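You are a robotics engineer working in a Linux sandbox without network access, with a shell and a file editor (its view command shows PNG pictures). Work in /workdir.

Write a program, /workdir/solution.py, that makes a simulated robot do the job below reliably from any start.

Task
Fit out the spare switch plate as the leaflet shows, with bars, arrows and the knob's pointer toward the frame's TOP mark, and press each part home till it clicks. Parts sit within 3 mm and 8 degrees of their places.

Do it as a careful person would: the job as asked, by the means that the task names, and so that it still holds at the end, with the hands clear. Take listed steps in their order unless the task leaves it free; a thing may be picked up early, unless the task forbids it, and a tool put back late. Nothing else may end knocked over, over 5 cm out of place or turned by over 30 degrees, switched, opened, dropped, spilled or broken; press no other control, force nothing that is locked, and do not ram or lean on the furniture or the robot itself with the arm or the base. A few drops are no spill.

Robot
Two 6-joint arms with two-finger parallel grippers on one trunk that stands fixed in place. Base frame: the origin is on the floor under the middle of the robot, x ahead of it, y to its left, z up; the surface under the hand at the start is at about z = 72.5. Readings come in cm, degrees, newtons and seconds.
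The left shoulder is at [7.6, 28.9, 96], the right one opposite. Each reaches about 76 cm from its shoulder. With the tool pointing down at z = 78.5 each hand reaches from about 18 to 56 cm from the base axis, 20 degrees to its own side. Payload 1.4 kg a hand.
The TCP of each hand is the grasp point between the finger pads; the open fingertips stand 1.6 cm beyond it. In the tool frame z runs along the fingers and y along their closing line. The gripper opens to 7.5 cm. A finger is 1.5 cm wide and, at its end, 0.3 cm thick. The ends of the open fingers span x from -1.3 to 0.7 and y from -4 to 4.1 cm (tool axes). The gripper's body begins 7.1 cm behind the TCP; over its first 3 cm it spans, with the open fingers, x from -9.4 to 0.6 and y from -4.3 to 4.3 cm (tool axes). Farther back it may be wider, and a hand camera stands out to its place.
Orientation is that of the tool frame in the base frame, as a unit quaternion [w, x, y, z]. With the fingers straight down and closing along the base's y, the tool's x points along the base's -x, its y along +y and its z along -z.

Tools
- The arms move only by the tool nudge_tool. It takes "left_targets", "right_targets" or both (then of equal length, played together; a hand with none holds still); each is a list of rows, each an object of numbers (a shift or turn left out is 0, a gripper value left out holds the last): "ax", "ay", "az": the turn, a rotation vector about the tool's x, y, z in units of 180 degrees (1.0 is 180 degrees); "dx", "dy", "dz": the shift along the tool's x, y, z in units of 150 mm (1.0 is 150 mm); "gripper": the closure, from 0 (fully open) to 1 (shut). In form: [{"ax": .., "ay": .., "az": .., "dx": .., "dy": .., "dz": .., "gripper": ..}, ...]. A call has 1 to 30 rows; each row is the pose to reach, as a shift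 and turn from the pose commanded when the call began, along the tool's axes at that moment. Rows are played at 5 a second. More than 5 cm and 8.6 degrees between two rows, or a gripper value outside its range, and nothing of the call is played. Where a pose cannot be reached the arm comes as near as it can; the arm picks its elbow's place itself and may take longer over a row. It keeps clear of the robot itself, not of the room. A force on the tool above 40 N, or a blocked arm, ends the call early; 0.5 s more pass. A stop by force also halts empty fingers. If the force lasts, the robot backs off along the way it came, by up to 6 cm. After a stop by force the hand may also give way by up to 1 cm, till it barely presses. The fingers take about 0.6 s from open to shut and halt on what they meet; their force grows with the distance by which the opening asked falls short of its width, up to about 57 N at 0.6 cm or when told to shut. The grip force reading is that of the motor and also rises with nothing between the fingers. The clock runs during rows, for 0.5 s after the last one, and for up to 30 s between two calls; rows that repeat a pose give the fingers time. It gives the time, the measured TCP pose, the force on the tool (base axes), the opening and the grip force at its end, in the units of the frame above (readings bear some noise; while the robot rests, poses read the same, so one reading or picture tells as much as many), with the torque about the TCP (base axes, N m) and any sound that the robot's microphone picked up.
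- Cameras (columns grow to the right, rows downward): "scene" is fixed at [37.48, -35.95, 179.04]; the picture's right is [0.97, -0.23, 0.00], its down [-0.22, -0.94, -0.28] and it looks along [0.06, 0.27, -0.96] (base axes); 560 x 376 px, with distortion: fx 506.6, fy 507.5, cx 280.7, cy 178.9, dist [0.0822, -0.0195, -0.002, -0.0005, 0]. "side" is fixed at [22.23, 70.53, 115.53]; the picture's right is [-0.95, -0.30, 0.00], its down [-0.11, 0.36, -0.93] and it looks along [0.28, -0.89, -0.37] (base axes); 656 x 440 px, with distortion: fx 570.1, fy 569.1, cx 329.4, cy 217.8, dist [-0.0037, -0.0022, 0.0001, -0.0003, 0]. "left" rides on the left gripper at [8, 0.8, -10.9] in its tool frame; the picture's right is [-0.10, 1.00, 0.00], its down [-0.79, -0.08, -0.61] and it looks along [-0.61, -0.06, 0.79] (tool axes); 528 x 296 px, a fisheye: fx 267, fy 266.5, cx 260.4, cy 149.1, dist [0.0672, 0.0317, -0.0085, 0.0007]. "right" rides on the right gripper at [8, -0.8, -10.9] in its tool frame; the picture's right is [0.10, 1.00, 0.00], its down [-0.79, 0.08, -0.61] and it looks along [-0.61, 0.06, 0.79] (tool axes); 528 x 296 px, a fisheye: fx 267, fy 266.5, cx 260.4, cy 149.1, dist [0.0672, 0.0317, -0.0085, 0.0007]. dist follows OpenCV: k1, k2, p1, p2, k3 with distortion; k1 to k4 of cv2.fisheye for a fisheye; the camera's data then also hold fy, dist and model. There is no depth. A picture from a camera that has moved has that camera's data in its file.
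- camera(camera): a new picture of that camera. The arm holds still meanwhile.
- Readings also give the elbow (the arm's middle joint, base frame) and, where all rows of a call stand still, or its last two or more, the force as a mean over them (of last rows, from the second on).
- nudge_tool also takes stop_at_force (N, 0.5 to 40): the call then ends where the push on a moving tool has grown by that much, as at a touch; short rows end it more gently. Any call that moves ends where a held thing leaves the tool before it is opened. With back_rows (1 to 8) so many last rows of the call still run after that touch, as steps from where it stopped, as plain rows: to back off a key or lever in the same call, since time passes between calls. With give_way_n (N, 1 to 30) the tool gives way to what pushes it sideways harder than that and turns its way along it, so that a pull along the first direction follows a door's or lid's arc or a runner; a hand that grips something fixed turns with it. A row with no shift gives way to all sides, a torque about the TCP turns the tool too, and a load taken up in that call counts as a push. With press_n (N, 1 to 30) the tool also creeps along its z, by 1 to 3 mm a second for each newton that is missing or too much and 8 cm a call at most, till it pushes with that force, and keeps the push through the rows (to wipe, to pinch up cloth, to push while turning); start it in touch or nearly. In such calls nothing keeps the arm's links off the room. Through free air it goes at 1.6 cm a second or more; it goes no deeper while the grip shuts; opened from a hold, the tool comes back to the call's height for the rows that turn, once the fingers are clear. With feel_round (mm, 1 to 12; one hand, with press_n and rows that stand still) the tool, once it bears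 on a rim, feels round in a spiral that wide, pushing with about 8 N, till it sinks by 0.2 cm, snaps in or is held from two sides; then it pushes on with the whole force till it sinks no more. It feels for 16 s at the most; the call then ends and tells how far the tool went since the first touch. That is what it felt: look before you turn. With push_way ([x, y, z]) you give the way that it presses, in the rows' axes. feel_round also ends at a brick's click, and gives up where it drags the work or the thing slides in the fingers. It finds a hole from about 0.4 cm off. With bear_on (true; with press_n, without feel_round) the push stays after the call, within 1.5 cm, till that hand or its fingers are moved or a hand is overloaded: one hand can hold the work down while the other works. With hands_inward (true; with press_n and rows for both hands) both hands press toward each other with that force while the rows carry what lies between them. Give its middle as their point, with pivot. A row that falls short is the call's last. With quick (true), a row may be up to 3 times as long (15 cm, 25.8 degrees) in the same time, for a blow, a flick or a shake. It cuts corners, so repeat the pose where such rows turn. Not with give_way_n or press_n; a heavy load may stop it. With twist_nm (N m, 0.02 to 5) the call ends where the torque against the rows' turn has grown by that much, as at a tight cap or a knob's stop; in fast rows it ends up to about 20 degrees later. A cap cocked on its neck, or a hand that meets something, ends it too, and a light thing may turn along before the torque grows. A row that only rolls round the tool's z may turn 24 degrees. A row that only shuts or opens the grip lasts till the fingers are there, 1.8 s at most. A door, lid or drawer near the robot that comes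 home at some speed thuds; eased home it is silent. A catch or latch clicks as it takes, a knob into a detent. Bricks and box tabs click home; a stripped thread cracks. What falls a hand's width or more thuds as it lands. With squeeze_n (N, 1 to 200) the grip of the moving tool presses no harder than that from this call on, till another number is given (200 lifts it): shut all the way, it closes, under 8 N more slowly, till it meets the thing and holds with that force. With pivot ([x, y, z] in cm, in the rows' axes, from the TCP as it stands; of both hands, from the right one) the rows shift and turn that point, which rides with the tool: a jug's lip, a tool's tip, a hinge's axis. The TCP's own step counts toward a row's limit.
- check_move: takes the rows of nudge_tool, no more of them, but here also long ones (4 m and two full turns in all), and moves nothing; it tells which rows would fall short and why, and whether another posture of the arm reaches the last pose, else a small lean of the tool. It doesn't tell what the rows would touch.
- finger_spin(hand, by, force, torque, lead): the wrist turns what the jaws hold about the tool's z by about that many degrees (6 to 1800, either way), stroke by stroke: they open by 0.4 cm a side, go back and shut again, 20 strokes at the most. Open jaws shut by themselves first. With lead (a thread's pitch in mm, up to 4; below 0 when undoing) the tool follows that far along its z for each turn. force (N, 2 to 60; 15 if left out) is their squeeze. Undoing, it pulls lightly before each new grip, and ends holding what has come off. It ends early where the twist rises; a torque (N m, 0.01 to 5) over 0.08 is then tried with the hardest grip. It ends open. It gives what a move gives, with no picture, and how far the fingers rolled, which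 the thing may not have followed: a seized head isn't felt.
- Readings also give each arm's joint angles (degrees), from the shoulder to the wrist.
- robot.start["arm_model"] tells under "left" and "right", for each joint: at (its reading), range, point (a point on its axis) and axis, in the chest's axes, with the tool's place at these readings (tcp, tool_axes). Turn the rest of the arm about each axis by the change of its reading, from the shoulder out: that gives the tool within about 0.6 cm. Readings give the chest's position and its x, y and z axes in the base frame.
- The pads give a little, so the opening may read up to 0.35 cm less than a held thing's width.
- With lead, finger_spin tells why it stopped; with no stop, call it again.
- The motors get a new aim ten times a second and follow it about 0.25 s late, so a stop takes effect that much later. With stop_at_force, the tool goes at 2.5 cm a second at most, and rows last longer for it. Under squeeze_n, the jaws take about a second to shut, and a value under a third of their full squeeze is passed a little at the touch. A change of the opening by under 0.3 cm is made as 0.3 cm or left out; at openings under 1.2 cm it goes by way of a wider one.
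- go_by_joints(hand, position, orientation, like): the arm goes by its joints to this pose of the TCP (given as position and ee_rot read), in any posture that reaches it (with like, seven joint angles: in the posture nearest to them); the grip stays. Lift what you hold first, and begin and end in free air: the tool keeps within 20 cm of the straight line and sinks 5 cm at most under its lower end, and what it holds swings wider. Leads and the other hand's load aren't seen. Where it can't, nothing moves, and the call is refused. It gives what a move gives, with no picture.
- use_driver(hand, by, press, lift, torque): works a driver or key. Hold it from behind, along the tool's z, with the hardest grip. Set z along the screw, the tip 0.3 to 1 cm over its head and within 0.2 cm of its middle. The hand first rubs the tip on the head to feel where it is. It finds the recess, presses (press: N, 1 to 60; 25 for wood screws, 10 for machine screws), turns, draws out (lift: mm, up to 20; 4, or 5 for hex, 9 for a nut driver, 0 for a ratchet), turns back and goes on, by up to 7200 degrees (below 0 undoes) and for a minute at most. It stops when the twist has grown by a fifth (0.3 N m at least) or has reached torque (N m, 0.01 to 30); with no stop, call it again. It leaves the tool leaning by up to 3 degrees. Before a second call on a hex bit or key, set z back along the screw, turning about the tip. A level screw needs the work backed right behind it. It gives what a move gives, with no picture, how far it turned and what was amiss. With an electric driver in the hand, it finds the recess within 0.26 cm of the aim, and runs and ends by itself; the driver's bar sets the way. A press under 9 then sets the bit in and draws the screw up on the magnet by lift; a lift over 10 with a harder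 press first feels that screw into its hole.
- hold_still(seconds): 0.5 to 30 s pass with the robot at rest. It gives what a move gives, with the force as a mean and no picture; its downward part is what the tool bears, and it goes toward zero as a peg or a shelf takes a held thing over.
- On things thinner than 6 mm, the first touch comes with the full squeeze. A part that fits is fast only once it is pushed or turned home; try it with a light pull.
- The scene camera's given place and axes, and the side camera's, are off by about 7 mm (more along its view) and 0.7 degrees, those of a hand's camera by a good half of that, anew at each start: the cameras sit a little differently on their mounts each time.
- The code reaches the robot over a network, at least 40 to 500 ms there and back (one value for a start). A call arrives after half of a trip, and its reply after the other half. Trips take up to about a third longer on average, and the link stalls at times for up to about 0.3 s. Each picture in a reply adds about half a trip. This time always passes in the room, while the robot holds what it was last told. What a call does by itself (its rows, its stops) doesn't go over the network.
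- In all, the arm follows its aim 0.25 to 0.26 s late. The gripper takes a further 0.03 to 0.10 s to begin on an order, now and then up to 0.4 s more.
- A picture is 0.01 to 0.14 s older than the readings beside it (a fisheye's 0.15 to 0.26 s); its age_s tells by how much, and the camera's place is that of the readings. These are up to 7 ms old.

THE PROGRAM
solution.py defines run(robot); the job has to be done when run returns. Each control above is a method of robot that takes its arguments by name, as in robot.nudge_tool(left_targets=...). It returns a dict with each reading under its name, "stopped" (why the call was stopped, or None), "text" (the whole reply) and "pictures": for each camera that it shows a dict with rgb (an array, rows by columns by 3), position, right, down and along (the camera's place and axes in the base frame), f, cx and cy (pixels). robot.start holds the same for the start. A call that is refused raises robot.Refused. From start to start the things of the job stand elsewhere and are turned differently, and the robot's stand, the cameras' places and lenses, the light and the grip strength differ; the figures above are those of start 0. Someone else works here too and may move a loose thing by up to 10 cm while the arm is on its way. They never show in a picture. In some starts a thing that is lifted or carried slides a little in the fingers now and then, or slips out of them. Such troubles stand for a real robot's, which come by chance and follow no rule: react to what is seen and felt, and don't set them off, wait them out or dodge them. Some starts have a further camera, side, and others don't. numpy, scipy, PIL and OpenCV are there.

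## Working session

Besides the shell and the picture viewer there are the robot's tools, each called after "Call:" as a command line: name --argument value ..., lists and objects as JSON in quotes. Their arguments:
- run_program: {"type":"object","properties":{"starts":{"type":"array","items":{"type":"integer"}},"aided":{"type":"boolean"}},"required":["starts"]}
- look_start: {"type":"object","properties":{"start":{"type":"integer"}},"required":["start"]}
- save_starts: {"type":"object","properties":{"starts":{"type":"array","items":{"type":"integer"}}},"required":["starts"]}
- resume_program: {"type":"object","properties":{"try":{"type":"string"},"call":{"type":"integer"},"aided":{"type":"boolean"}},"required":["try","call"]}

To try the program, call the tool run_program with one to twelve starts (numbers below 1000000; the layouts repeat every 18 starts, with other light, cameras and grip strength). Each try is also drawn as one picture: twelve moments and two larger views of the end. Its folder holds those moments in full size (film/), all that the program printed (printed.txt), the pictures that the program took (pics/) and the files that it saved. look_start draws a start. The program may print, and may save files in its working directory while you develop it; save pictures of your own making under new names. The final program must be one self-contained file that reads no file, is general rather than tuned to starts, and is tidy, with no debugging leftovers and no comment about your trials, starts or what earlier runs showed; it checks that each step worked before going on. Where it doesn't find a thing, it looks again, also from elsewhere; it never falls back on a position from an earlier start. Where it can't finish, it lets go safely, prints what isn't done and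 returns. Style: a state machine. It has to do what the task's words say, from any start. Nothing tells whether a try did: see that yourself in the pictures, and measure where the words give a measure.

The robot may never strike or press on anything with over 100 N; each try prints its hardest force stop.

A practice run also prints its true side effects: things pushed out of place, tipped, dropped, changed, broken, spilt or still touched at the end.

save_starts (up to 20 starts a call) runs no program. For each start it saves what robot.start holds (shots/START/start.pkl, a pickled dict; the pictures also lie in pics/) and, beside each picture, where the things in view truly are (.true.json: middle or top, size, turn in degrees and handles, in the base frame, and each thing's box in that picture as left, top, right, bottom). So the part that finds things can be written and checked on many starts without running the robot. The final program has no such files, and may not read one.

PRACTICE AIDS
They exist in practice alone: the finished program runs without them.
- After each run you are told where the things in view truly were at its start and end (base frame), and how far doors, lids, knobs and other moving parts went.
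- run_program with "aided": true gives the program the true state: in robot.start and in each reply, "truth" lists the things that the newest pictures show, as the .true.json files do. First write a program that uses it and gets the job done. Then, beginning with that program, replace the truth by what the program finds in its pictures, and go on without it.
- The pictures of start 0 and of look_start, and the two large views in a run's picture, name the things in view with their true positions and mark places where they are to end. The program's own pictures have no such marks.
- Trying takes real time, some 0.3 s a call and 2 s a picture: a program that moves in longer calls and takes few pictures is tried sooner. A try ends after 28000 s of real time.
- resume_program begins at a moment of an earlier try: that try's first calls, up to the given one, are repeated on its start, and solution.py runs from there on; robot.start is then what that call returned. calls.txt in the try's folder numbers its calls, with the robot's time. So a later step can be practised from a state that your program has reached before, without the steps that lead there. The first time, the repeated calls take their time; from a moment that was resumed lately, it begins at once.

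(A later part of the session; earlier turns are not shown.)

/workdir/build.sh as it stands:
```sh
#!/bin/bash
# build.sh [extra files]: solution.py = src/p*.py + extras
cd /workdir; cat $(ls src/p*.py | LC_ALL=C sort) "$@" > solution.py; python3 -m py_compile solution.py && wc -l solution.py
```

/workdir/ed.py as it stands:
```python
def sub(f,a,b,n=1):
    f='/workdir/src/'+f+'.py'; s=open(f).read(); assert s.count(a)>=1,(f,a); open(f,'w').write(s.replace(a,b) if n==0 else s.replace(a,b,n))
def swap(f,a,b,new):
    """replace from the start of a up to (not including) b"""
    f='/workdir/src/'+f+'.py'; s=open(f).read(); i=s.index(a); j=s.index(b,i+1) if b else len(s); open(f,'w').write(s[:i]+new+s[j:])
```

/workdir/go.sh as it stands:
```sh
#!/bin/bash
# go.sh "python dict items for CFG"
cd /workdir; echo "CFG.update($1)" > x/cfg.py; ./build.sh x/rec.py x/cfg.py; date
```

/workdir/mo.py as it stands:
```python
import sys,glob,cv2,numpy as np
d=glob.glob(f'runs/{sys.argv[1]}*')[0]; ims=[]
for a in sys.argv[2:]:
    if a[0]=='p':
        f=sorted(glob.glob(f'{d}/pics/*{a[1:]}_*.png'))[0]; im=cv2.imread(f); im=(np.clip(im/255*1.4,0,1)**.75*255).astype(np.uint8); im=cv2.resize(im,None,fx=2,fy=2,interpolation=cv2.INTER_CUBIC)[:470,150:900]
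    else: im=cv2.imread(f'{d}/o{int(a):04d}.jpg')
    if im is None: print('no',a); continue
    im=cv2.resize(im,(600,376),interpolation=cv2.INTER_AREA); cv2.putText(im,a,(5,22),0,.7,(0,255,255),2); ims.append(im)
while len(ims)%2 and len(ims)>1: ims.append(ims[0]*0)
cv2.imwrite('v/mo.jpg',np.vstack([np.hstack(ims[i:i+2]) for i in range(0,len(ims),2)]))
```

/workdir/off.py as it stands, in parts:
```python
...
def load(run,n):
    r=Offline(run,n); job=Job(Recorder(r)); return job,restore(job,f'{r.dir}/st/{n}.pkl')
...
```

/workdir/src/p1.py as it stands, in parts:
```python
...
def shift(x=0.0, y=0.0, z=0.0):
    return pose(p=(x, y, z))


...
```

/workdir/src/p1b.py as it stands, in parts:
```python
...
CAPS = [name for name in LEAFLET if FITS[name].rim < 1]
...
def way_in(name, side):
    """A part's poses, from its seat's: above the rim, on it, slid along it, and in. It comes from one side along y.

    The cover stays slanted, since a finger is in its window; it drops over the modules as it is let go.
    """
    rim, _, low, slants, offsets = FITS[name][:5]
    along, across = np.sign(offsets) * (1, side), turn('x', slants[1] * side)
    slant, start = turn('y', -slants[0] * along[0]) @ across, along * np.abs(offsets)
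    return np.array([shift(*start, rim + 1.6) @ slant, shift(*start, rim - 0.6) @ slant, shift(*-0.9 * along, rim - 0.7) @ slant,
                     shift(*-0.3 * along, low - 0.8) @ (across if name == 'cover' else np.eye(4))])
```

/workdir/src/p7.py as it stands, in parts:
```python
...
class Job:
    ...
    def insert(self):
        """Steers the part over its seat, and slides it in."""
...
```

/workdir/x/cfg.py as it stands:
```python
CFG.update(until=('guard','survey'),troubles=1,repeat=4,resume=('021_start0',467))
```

```bash
cd /workdir; cat runs/022*/printed.txt | cut -c1-200 | grep -v -E "bearing|watch" | head -120
```

```text
[467 t=744 cpu=1] yellow rocker survey
    recheck yellow rocker:0.68/0.06 red rocker:0.78/0.08 rest:0.9/0.07 guard:0.92/0.0
[468 t=744 cpu=1] yellow rocker look
    observe yellow rocker [('yellow rocker', 0.68), ('yellow rocker', 0.67)]
    around [('board', 0.98, 95), ('red rocker', 1.0, 110)]
    camera [ 0.06  0.04  0.17  0.1  -0.12  0.01]
[470 t=748 cpu=2] yellow rocker grasp
    pick right 2.1 [ 5.19 59.67 66.25 33.45  4.4  -6.37] [0.   0.1  0.38] [ 0.    0.38 -0.92]
    settle [ 0.2  -0.12  0.27]
    observe yellow rocker [('yellow rocker', 0.83)]
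    around [('board', 0.85, 234), ('red rocker', 0.79, 180)]
    camera [ 0.03  0.02  0.06  0.13 -0.07 -0.02]
    settle [-0.15 -0.01 -0.27]
    settle [0.14 0.02 0.23]
    settle [-0.05  0.04  0.01]
    gripped [ 0.03  0.05 -0.02] 2.0
[479 t=774 cpu=3] yellow rocker carry
    held [0.61, 0.6] [-0.01  0.    0.    0.31  1.    0.45] 2.0
    held [0.5, 0.51] [-0.01  0.01 -0.01  0.13  0.06 -0.37] 2.0
[482 t=778 cpu=3] yellow rocker gauge
    settle [-0.09 -0.02 -0.16]
    seen [-0.56 -0.48  0.41  0.24  0.66  0.17] [0.8, 1.5, 2.3]
[488 t=790 cpu=6] yellow rocker insert
    settle [0.14 0.12 0.29]
    settle [ 0.02 -0.01  0.02]
    hover [-0.04 -0.08 -0.02 -0.06 -0.2   0.37]
    in [-0.53 -0.3   0.39  5.1  -8.65  0.23] [-3.5, -3.4, 0.4]
    in [ 0.18  0.27  0.34  4.07 -8.31  0.8 ] [-0.6, 1.8, 1.9]
    in [ 0.13  0.18  0.12  0.1  -0.16  0.32] [2.0, 3.8, 2.3]
    seen [ 0.02  0.11  0.1   0.02 -0.14  0.41] [2.0, 3.8, 2.3]
[499 t=807 cpu=8] yellow rocker press
    tips right [ 40.34  61.82  52.29  48.16 -14.75  40.11]
    inspect yellow rocker 0.71 0.78 134 [0.01 0.11 0.13 1.1  0.08 0.23]
    press 5 [47.49  5.9  78.06] [-3.1, -3.1, 3.4] 0
    ODD 505 {'heard': 'snap'}
    press 11 [47.33  5.92 77.8 ] [-4.9, -4.2, 9.2] 1
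[507 t=820 cpu=11] yellow rocker check
    inspect yellow rocker 0.63 0.74 93 [ 0.02  0.1   0.    1.47 -0.26  0.59]
[509 t=822 cpu=13] yellow rocker choose
[509 t=822 cpu=13] red rocker survey
    recheck red rocker:0.8/0.23 guard:0.92/0.01 board:0.96/0.24
[510 t=822 cpu=14] red rocker look
    observe red rocker [('red rocker', 0.81), ('red rocker', 0.81)]
    around [('board', 0.79, 248)]
    camera [ 0.06  0.    0.09  0.02 -0.34  0.  ]
[512 t=828 cpu=14] red rocker grasp
    pick right 4.4 [  9.79  78.79  31.39  69.98 -14.16 -93.52] [-0.01 -0.    0.34] [ 0.26  0.   -0.97]
    settle [-0.04 -0.09 -0.15]
    observe red rocker [('red rocker', 0.92)]
    around [('board', 0.74, 186)]
    camera [ 0.02  0.02  0.1  -0.28 -0.11  0.03]
    settle [-0.04  0.1  -0.07]
    gripped [-0.12  0.02  0.04] 4.29
[519 t=846 cpu=15] red rocker carry
    held [0.89, 0.91] [-0.2   0.02 -0.06 -0.12  3.   -0.04] 4.29
    held [0.8, 0.78] [-0.02  0.   -0.    0.01  0.64  0.04] 4.29
[522 t=851 cpu=16] red rocker set_down
[527 t=857 cpu=16] red rocker look
    observe red rocker [('red rocker', 0.92), ('red rocker', 0.92)]
    around []
    camera [ 0.02  0.01  0.01  0.02 -0.07 -0.  ]
[529 t=858 cpu=17] red rocker grasp
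    pick left 4.4 [-57.18  63.74  59.73  54.94  -8.01  92.06] [0.07 0.   0.36] [ 0.13  0.   -0.99]
    settle [-0.06  0.14 -0.45]
    observe red rocker [('red rocker', 0.89)]
    around []
    camera [-0.04  0.01 -0.1   0.    0.21  0.  ]
    settle [-0.01 -0.13  0.05]
    gripped [-0.07  0.11 -0.04] 4.32
[538 t=885 cpu=17] red rocker carry
    held [0.77, 0.77] [0.01 0.03 0.   0.43 0.7  0.33] 4.32
    held [0.47, 0.47] [ 0.03  0.   -0.    0.14 -0.41  0.34] 4.32
[541 t=888 cpu=18] red rocker gauge
    settle [-0.06 -0.04 -0.08]
    seen [ 0.29 -0.33  0.27  0.64 -0.11  0.01] [-1.9, 1.7, 4.2]
[547 t=897 cpu=19] red rocker insert
    settle [-0.02 -0.03  0.  ]
    hover [ 0.01 -0.03 -0.02 -0.13  0.16 -0.18]
    in [ 0.41 -0.46  0.43  4.6   8.92 -0.5 ] [1.4, -2.2, 5.1]
    in [ 0.1  -0.01  0.49  3.62  7.92 -0.79] [5.1, -8.7, 2.7]
    in [ 0.17 -0.06  0.46 -0.25 -0.54  0.04] [8.4, -7.7, 3.9]
    seen [ 0.22 -0.15  0.42 -0.13 -0.84 -0.12] [8.4, -7.7, 3.9]
[555 t=908 cpu=20] red rocker carry
    held [0.45, 0.42] [-0.03 -0.01 -0.   -0.27  0.94 -0.4 ] 4.32
    held [0.39, 0.4] [-0.01  0.01  0.    0.    0.59 -0.43] 4.32
[558 t=910 cpu=21] red rocker gauge
    settle [ 0.07 -0.03  0.11]
    seen [ 0.51 -0.31  0.43  0.68 -1.41 -0.21] [-1.2, 0.7, 3.6]
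[564 t=919 cpu=22] red rocker insert
    settle [-0.05  0.18 -0.21]
    hover [ 0.11  0.09  0.25  0.5   0.02 -0.13]
    in [ 0.37 -0.37  0.39  4.73  8.93 -0.46] [1.2, -3.1, 1.5]
    in [ 0.01  0.    0.41  3.66  7.68 -0.68] [-2.8, -1.6, 3.1]
    in [ 0.08 -0.05  0.38 -0.49 -0.69  0.19] [1.9, -3.2, 3.7]
    seen [ 0.21 -0.14  0.36 -0.39 -1.75 -0.39] [1.9, -3.2, 3.7]
[572 t=930 cpu=23] red rocker carry
    held [0.6, 0.6] [-0.01  0.01 -0.01  0.03 -0.12 -0.15] 4.29
    held [0.47, 0.41] [-0.02  0.    0.    0.33  1.13 -0.05] 4.29
[575 t=932 cpu=24] red rocker gauge
    settle [ 0.06 -0.12  0.17]
    seen [ 0.39 -0.37  0.4  -0.1   0.09  0.18] [1.5, -2.3, 3.4]
[581 t=941 cpu=25] red rocker insert
    settle [0.03 0.03 0.05]
    hover [ 0.03 -0.14 -0.12 -0.15  0.45 -0.03]
    in [ 0.48 -0.29  0.42  4.9   8.87 -0.22] [1.3, -2.3, 3.5]
    in [-0.11  0.22  0.42  4.16  7.95 -0.52] [-5.1, 1.0, 2.6]
    in [-0.14  0.1   0.12  0.26 -0.01 -0.  ] [-9.2, 5.0, 3.0]
    seen [-0.02  0.05  0.11  0.66 -0.95 -0.55] [-9.2, 5.0, 3.0]
[591 t=954 cpu=26] red rocker press
    tips left [-36.23  63.13  48.59  61.62  -6.67  53.36]
    inspect red rocker 0.81 0.81 145 [-0.07 -0.03  0.24 -0.28  2.11  0.56]
    press 5 [47.87  3.72 77.93] [3.0, -2.2, 4.4] 0
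    press 11 [47.84  3.75 77.79] [2.9, -2.3, 11.4] 0
    ODD 598 {'heard': 'snap'}
    press 16 [47.82  3.82 77.51] [-6.2, 3.5, 14.0] 1
[600 t=966 cpu=28] red rocker check
    inspect red rocker 0.82 0.83 130 [-0.1   0.04  0.11  1.24  1.96  1.4 ]
[602 t=968 cpu=29] red rocker choose
[602 t=968 cpu=29] guard survey
STOPPED
```

```bash
cd /workdir && cat > /tmp/e.py <<'EOF'
import sys; sys.path.insert(0,'/workdir')
from ed import *
swap('p1b',"    return np.array([shift(*start, rim + 1.6)",None,'''    slide, hold = (1.6, 0.7) if name in CAPS else (0.9, 0.3)
    return np.array([shift(*start, rim + 1.6) @ slant, shift(*start, rim - 0.6) @ slant, shift(*-slide * along, rim - 0.6) @ slant,
                     shift(*-hold * along, low - 0.8) @ (across if name == 'cover' else np.eye(4))])
''')
EOF
python3 /tmp/e.py; ./go.sh "troubles=1,repeat=4,resume=('022_start0',602)"
```

```text
1835 solution.py
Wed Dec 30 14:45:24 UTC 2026
```

Call:
resume_program --try "022_start0" --call 602

```text
start 0: the program ran to its end; ended at 1108 s after 80 calls; force stops 0; side effects: regulator knob is still touched; picture: runs/023_start0/film.png
truly, at the start (base frame, cm): socket module middle [68.8, -11.0, 74.1], turned -146.0 degrees; fan regulator middle [50.2, 25.3, 74.5], turned 58.0 degrees; blank module middle [50.5, -18.2, 73.5], turned 106.0 degrees; blue switch module middle [31.9, -9.7, 73.5], turned 118.0 degrees; blue barred rocker middle [61.3, -34.3, 74.6], turned -75.0 degrees; yellow switch module middle [59.7, -16.2, 73.5], turned -145.0 degrees; yellow barred rocker middle [58.6, -24.2, 74.6], turned -75.0 degrees; red switch module middle [37.7, -25.4, 73.5], turned -12.0 degrees; red barred rocker middle [59.9, -29.3, 74.6], turned -75.0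 degrees; regulator knob middle [39.6, -0.6, 73.2], turned -130.0 degrees; socket guard middle [47.3, -36.2, 73.6], turned -168.0 degrees; plate cover middle [63.3, 7.1, 75.7], turned -81.0 degrees; cover rest middle [63.3, 7.1, 73.9], turned -81.0 degrees; cream towel middle [61.4, -58.7, 74.3], its own corners [[50.8, -63.3, 73.0], [60.0, -66.4, 73.0], [73.3, -70.0, 72.9], [52.8, -59.1, 78.2]], 32% lying open
truly, at the end (base frame, cm): socket module middle [48.0, 14.5, 75.7], turned -90.0 degrees; fan regulator middle [48.0, 7.8, 76.2], turned -89.0 degrees; blank module middle [48.0, -0.1, 75.7], turned -90.0 degrees; blue switch module middle [48.0, 11.2, 75.9], turned -90.0 degrees; blue barred rocker middle [48.0, 11.2, 77.7], turned -90.0 degrees; yellow switch module middle [48.0, 4.4, 75.9], turned -90.0 degrees; yellow barred rocker middle [48.0, 4.4, 77.7], turned -90.0 degrees; red switch module middle [48.0, 2.2, 75.9], turned 90.0 degrees; red barred rocker middle [48.0, 2.2, 77.7], turned -90.0 degrees; regulator knob middle [47.6, 8.0, 80.4], turned -87.0 degrees; socket guard middle [48.0, 14.6, 77.7], turned -88.0 degrees; plate cover middle [48.0, 7.8, 76.9], turned -90.0 degrees; cover rest middle [63.3, 7.1, 73.9], turned -81.0 degrees; rocker board middle [59.8, -29.3, 73.5], turned -75.0 degrees; switch plate leaflet middle [86.1, -6.1, 85.8], turned -82.0 degrees
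 0.08 -1.21 -0.05  0.08] [4.3, -1.9, 1.8]
    bearing [0.95] 160
    watch True 0.82 73 [(0.19, 31), (0.88, 178)]
    seen [-0.05 -0.03  0.05 -1.34 -0.14  0.54] [4.3, -1.9, 1.8]
[651 t=1059 cpu=7] guard press
    tips left [-23.29  47.96  78.65  47.11  -6.72  56.45]
    bearing [0.84] 518
    inspect guard 0.59 0.89 101 [-0.04 -0.04  0.13  1.24 -0.65  0.72]
    press 5 [47.7  15.87 77.52] [-3.0, 1.4, 3.0] 0
    press 11 [47.65 15.79 77.4 ] [1.9, -0.7, 9.8] 0
    press 16 [47.6  15.85 77.28] [-2.8, 1.8, 14.7] 0
    press 20 [47.61 15.87 77.18] [0.0, 0.0, 17.8] 0
    ODD 660 {'heard': 'snap'}
    press 24 [47.57 15.81 77.02] [0.1, -0.8, 22.1] 1
[662 t=1073 cpu=9] guard check
    bearing [0.85] 587
    inspect guard 0.64 0.9 97 [-0.01 -0.04  0.    0.04 -0.08  0.77]
[664 t=1075 cpu=10] guard choose
[664 t=1075 cpu=10] knob survey
    recheck board:0.89/0.34 knob:0.96/0.01
[665 t=1075 cpu=10] knob look
    observe knob [('knob', 0.91), ('knob', 0.91)]
    around [('frame', 0.64, 128), ('regulator', 0.0, 0), ('yellow switch', 0.0, 0), ('red switch', 0.0, 0), ('blank', 0.61, 28), ('cover', 0.4, 284), ('yellow rocker', 0.44, 9), ('red rocker', 0.58, 31)]
    camera [ 0.02  0.   -0.11  0.05 -0.12 -0.02]
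[667 t=1080 cpu=11] knob grasp
    pick left 2.36 [-48.88  54.69  78.49  45.05  -0.26  79.67] [0.05 0.   0.45] [-0.  0. -1.]
    settle [-0.16  0.02 -0.27]
    observe knob [('knob', 0.79)]
    around [('frame', 0.0, 0), ('yellow switch', 0.0, 0), ('red switch', 0.0, 0), ('blank', 0.5, 6), ('cover', 0.77, 120), ('yellow rocker', 0.0, 0), ('red rocker', 1.0, 11)]
    camera [-0.01 -0.04 -0.09 -0.34  0.24  0.01]
    settle [ 0.1   0.09 -0.06]
    gripped [0.13 0.01 0.06] 2.29
[674 t=1100 cpu=13] knob carry
    held [0.91, 0.91] [-0.06  0.    0.02  0.13  1.19  0.19] 2.29
    held [0.51, 0.5] [ 0.   -0.03  0.01 -0.29 -0.11 -0.01] 2.29
[677 t=1102 cpu=13] knob gauge
    bearing [0.79] 358
    watch True 0.87 77 [(0.79, 38), (0.91, 110), (0.72, 128), (0.8, 5), (0.7, 37), (0.9, 40)]
    settle [ 0.05 -0.15  0.11]
    bearing [0.85] 353
    watch True 0.58 77 [(1.0, 23), (1.0, 19), (0.99, 104), (0.8, 143), (0.12, 17), (0.96, 47)]
[680 t=1107 cpu=14] knob carry
    held [0.28, 0.28] [-0.    0.04  0.01  0.3  -0.23  0.01] 2.29
knob: it is not to be seen in the fingers
[681 t=1107 cpu=14] knob recover
[681 t=1107 cpu=14] knob carry
    held [0.28, 0.31] [-0.    0.02  0.01  0.29 -0.03 -0.03] 2.29
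knob: it is not to be seen in the fingers
[682 t=1107 cpu=15] knob recover
STOPPED
```

```bash
cd /workdir; cat runs/023*/printed.txt | cut -c1-200 | grep -v -E "bearing" | head -150
```

```text
[602 t=969 cpu=1] guard survey
    recheck guard:0.91/0.0 board:0.92/0.38
[603 t=969 cpu=1] guard look
    observe guard [('guard', 1.01), ('guard', 1.0)]
    around [('board', 0.8, 118)]
    camera [ 0.11 -0.01  0.05 -0.02 -0.33 -0.04]
[606 t=978 cpu=1] guard grasp
    pick right 0.52 [ -6.8   56.46  73.79  51.5    0.79 -18.09] [-0.05 -0.    1.35] [ 0.  0. -1.]
    settle [ 0.09 -0.06  0.16]
    observe guard [('guard', 1.04)]
    around [('board', 0.85, 151)]
    camera [ 0.07 -0.02  0.04 -0.16 -0.3   0.01]
    settle [-0.03  0.06 -0.15]
    gripped [0.01 0.06 0.15] 0.49
[613 t=994 cpu=3] guard carry
    held [0.92, 0.98] [ 0.08  0.07  0.06  0.35 -0.17 -1.14] 0.49
    held [0.91, 0.92] [ 0.02 -0.02  0.   -0.43 -0.27 -0.79] 0.49
[616 t=998 cpu=3] guard set_down
[621 t=1005 cpu=3] guard look
    observe guard [('guard', 0.68), ('guard', 0.66)]
    around []
    camera [ 0.    0.   -0.01  0.02 -0.01 -0.  ]
[623 t=1006 cpu=4] guard grasp
    pick left 0.52 [-59.99  62.58  60.36  55.06  -0.33  89.74] [0.05 0.   1.35] [-0.  0. -1.]
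    settle [-0.07 -0.06 -0.02]
    observe guard [('guard', 0.92)]
    around []
    camera [-0.01  0.    0.    0.01 -0.    0.  ]
    settle [0.01 0.11 0.05]
    gripped [ 0.06 -0.09 -0.05] 0.49
[632 t=1032 cpu=5] guard carry
    held [0.83, 0.82] [-0.08 -0.01 -0.06  0.01 -0.11  0.66] 0.49
    held [0.58, 0.67] [ 0.03  0.03 -0.02  0.61 -0.11  1.04] 0.49
[635 t=1037 cpu=6] guard gauge
    watch True 0.84 73 [(0.96, 83), (0.84, 143), (0.89, 63)]
    settle [ 0.09 -0.06  0.17]
    watch True 0.85 75 [(0.84, 38), (1.0, 119), (0.68, 41)]
    watch True 0.83 70 [(0.97, 31), (0.83, 181), (0.94, 16)]
    seen [ 0.08 -0.29  0.7   0.42  0.03  0.41] [-6.8, 3.4, 1.7]
[641 t=1046 cpu=7] guard insert
    watch True 0.86 72 [(0.73, 63), (0.86, 123), (0.81, 27)]
    settle [-0.   -0.    0.01]
    watch True 0.82 72 [(0.9, 48), (0.92, 120), (0.62, 24)]
    hover [ 0.    0.01 -0.01  0.18 -0.44  0.21]
    in [ 0.16 -0.22  0.8  -9.58 -0.33  0.09] [0.7, 0.7, 0.2]
    in [ -0.01   0.2    0.47 -12.69   0.73   0.2 ] [-7.6, 1.3, -0.9]
    in [ 0.01  0.14  0.08 -1.21 -0.05  0.08] [4.3, -1.9, 1.8]
    watch True 0.82 73 [(0.19, 31), (0.88, 178)]
    seen [-0.05 -0.03  0.05 -1.34 -0.14  0.54] [4.3, -1.9, 1.8]
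[651 t=1059 cpu=7] guard press
    tips left [-23.29  47.96  78.65  47.11  -6.72  56.45]
    inspect guard 0.59 0.89 101 [-0.04 -0.04  0.13  1.24 -0.65  0.72]
    press 5 [47.7  15.87 77.52] [-3.0, 1.4, 3.0] 0
    press 11 [47.65 15.79 77.4 ] [1.9, -0.7, 9.8] 0
    press 16 [47.6  15.85 77.28] [-2.8, 1.8, 14.7] 0
    press 20 [47.61 15.87 77.18] [0.0, 0.0, 17.8] 0
    ODD 660 {'heard': 'snap'}
    press 24 [47.57 15.81 77.02] [0.1, -0.8, 22.1] 1
[662 t=1073 cpu=9] guard check
    inspect guard 0.64 0.9 97 [-0.01 -0.04  0.    0.04 -0.08  0.77]
[664 t=1075 cpu=10] guard choose
[664 t=1075 cpu=10] knob survey
    recheck board:0.89/0.34 knob:0.96/0.01
[665 t=1075 cpu=10] knob look
    observe knob [('knob', 0.91), ('knob', 0.91)]
    around [('frame', 0.64, 128), ('regulator', 0.0, 0), ('yellow switch', 0.0, 0), ('red switch', 0.0, 0), ('blank', 0.61, 28), ('cover', 0.4, 284), ('yellow rocker', 0.44, 9), ('red rocker', 0.58, 3
    camera [ 0.02  0.   -0.11  0.05 -0.12 -0.02]
[667 t=1080 cpu=11] knob grasp
    pick left 2.36 [-48.88  54.69  78.49  45.05  -0.26  79.67] [0.05 0.   0.45] [-0.  0. -1.]
    settle [-0.16  0.02 -0.27]
    observe knob [('knob', 0.79)]
    around [('frame', 0.0, 0), ('yellow switch', 0.0, 0), ('red switch', 0.0, 0), ('blank', 0.5, 6), ('cover', 0.77, 120), ('yellow rocker', 0.0, 0), ('red rocker', 1.0, 11)]
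    camera [-0.01 -0.04 -0.09 -0.34  0.24  0.01]
    settle [ 0.1   0.09 -0.06]
    gripped [0.13 0.01 0.06] 2.29
[674 t=1100 cpu=13] knob carry
    held [0.91, 0.91] [-0.06  0.    0.02  0.13  1.19  0.19] 2.29
    held [0.51, 0.5] [ 0.   -0.03  0.01 -0.29 -0.11 -0.01] 2.29
[677 t=1102 cpu=13] knob gauge
    watch True 0.87 77 [(0.79, 38), (0.91, 110), (0.72, 128), (0.8, 5), (0.7, 37), (0.9, 40)]
    settle [ 0.05 -0.15  0.11]
    watch True 0.58 77 [(1.0, 23), (1.0, 19), (0.99, 104), (0.8, 143), (0.12, 17), (0.96, 47)]
[680 t=1107 cpu=14] knob carry
    held [0.28, 0.28] [-0.    0.04  0.01  0.3  -0.23  0.01] 2.29
knob: it is not to be seen in the fingers
[681 t=1107 cpu=14] knob recover
[681 t=1107 cpu=14] knob carry
    held [0.28, 0.31] [-0.    0.02  0.01  0.29 -0.03 -0.03] 2.29
knob: it is not to be seen in the fingers
[682 t=1107 cpu=15] knob recover
STOPPED
```

```bash
cd /workdir && python3 mo.py 023 675 678 680 681 651 664
```

```text
no 651[ WARN:0@0.024] global loadsave.cpp:275 findDecoder imread_('runs/023_start0/o0651.jpg'): can't open/read file: check file path/integrity
```

View /workdir/v/mo.jpg

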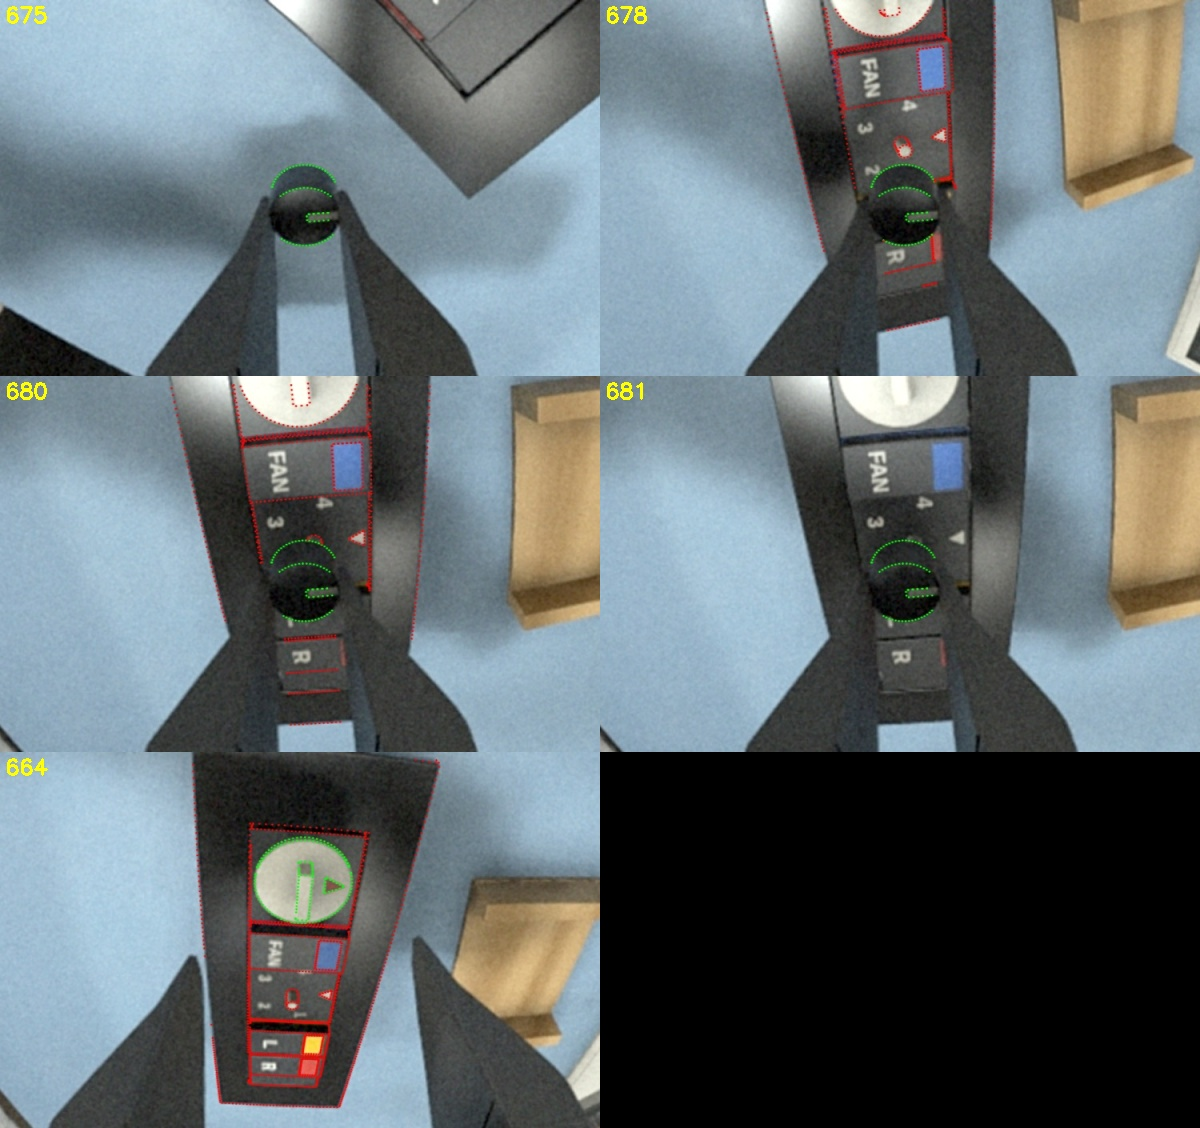

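```bash
cd /workdir && python3 - <<'EOF'
import pickle,glob,collections
seen=collections.Counter()
for f in glob.glob('runs/*/*.pkl'):
    try: L=pickle.load(open(f,'rb'))
    except Exception as e: continue
    def walk(o,d=0):
        if isinstance(o,dict):
            for k,v in o.items():
                if isinstance(k,str) and (' hand' in k or k=='stopped' and v): seen[(k[:70],str(v)[:260])]+=1
                elif d<3 and k not in('pictures',): walk(v,d+1)
        elif isinstance(o,(list,tuple)) and d<3:
            for v in o: walk(v,d+1)
    walk(L)
done=set()
for (k,v),n in seen.items():
    key=''.join(c for c in k+v[:40] if not c.isdigit())
    if key not in done: done.add(key); print(n,k,'=>',v)
EOF
grep -h -o -i "[a-z ]*out of reach.\{0,250\}" runs/*/printed.txt | sort | uniq -c | sort -rn | head -5; cat tp.py; python3 - <<'EOF'
import json,glob
known=('module','rocker','regulator','guard','cover','leaflet','frame')
for s in range(18):
    d=json.load(open(glob.glob(f'/workdir/shots/{s}/pics/*scene.true.json')[0]))
    if s==0: print(type(d), (d if isinstance(d,list) else list(d.items()))[0])
    T=d if isinstance(d,list) else d.get('things',d)
    print(s,[(t['name'],t.get('middle',t.get('top')),t.get('size')) for t in T if not any(k in t['name'] for k in known)])
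EOF
```

```text
1 stopped => stopped in row 2 (left hand): the force on the tool passed its limit at 40 N (the readings are from after the stop); the commanded pose is now the measured one
1 stopped in row 2 (left hand) => the force on the tool passed its limit at 40 N (the readings are from after the stop); the commanded pose is now the measured one
1 stopped => stopped in row 2 (left hand): the arm was blocked (hand on something outside); the commanded pose is now the measured one
1 stopped in row 2 (left hand) => the arm was blocked (hand on something outside); the commanded pose is now the measured one
1 stopped => stopped in row 3 (right hand): the arm was blocked; the commanded pose is now the measured one
1 stopped in row 3 (right hand) => the arm was blocked; the commanded pose is now the measured one
      1 right hand out of reach, approached as far as the arm can: row 4 (row 4: the arm would meet the robot's body; short by 0.1 cm and 3.0 degrees)", "right joints allow a turn about the tool's z of: [80.0, -110.0]"]
      1 right hand out of reach, approached as far as the arm can: row 2 (row 2: the arm would meet the robot's body; short by 0.3 cm and 4.0 degrees)", "right joints allow a turn about the tool's z of: [90.0, -90.0]"]
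      1 right hand out of reach, approached as far as the arm can: row 1 (row 1: the arm would meet the robot's body; short by 2.3 cm and 2.0 degrees)", "right joints allow a turn about the tool's z of: [80.0, -110.0]"]
      1 right hand out of reach, approached as far as the arm can: row 1 (row 1: the arm would meet the robot's body; short by 2.2 cm and 7.0 degrees)", "right joints allow a turn about the tool's z of: [90.0, -90.0]"]
exec(open('dev.py').read())
L=pickle.load(open('layouts.pkl','rb')); rig=Rig()
L[7]['frame']=shift(48,17.7,TABLE)@turn('z',-90); L[9]['frame']=shift(48,7.7,TABLE)@turn('z',-90)
def desc(T): return '%d/%d'%(np.degrees(np.arcsin(-T[2,0])),np.degrees(np.arcsin(T[2,1])))
for i in map(int,sys.argv[1:]):
    th=dict(L[i]); line=[]; t=time.time()
    for n,st in LEAFLET.items():
        seat=th[st.base]@shift(*st.place); out=f'{n}({th[n][0,3]:.0f},{th[n][1,3]:.0f})'
        for k in range(4):
            p=Plan(rig,n,th,seat); g=p.first_grip(th[n])
            if g is None: out+=' NONE!'; break
            h,TT,G,w=g; sw=apart(TT,th[n]@G)[1]; c=leeway(rig.joints(h,TT)); D,final=p.destination(h,G,w)
            if D is None: out+=' NODEST!'; break
            out+=f' {h[0]}{w:.1f}{"~%d"%sw if sw>1 else ""}[{desc(TT)}>{desc(D@G)}]'+(f'c{c:.0f}' if k==0 else '')
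            if final: break
            th[n]=min(p.stops,key=lambda S:apart(S,D)[0]+apart(S,D)[1]/10)
        th[n]=seat; line+=[out] if '!' in out or '~' in out or c<8 else []
    print(i,round(time.time()-t),'s',' | '.join(line),flush=True)
<class 'dict'> ('time_s', 0.0)
0 [('cream towel', None, None)]
1 []
2 []
3 []
4 [('cream towel', None, None)]
5 []
6 [('cream towel', None, None)]
7 [('cream towel', None, None)]
8 [('cream towel', None, None)]
9 [('cream towel', None, None)]
10 []
11 []
12 []
13 [('cream towel', None, None)]
14 []
15 []
16 []
17 []
```

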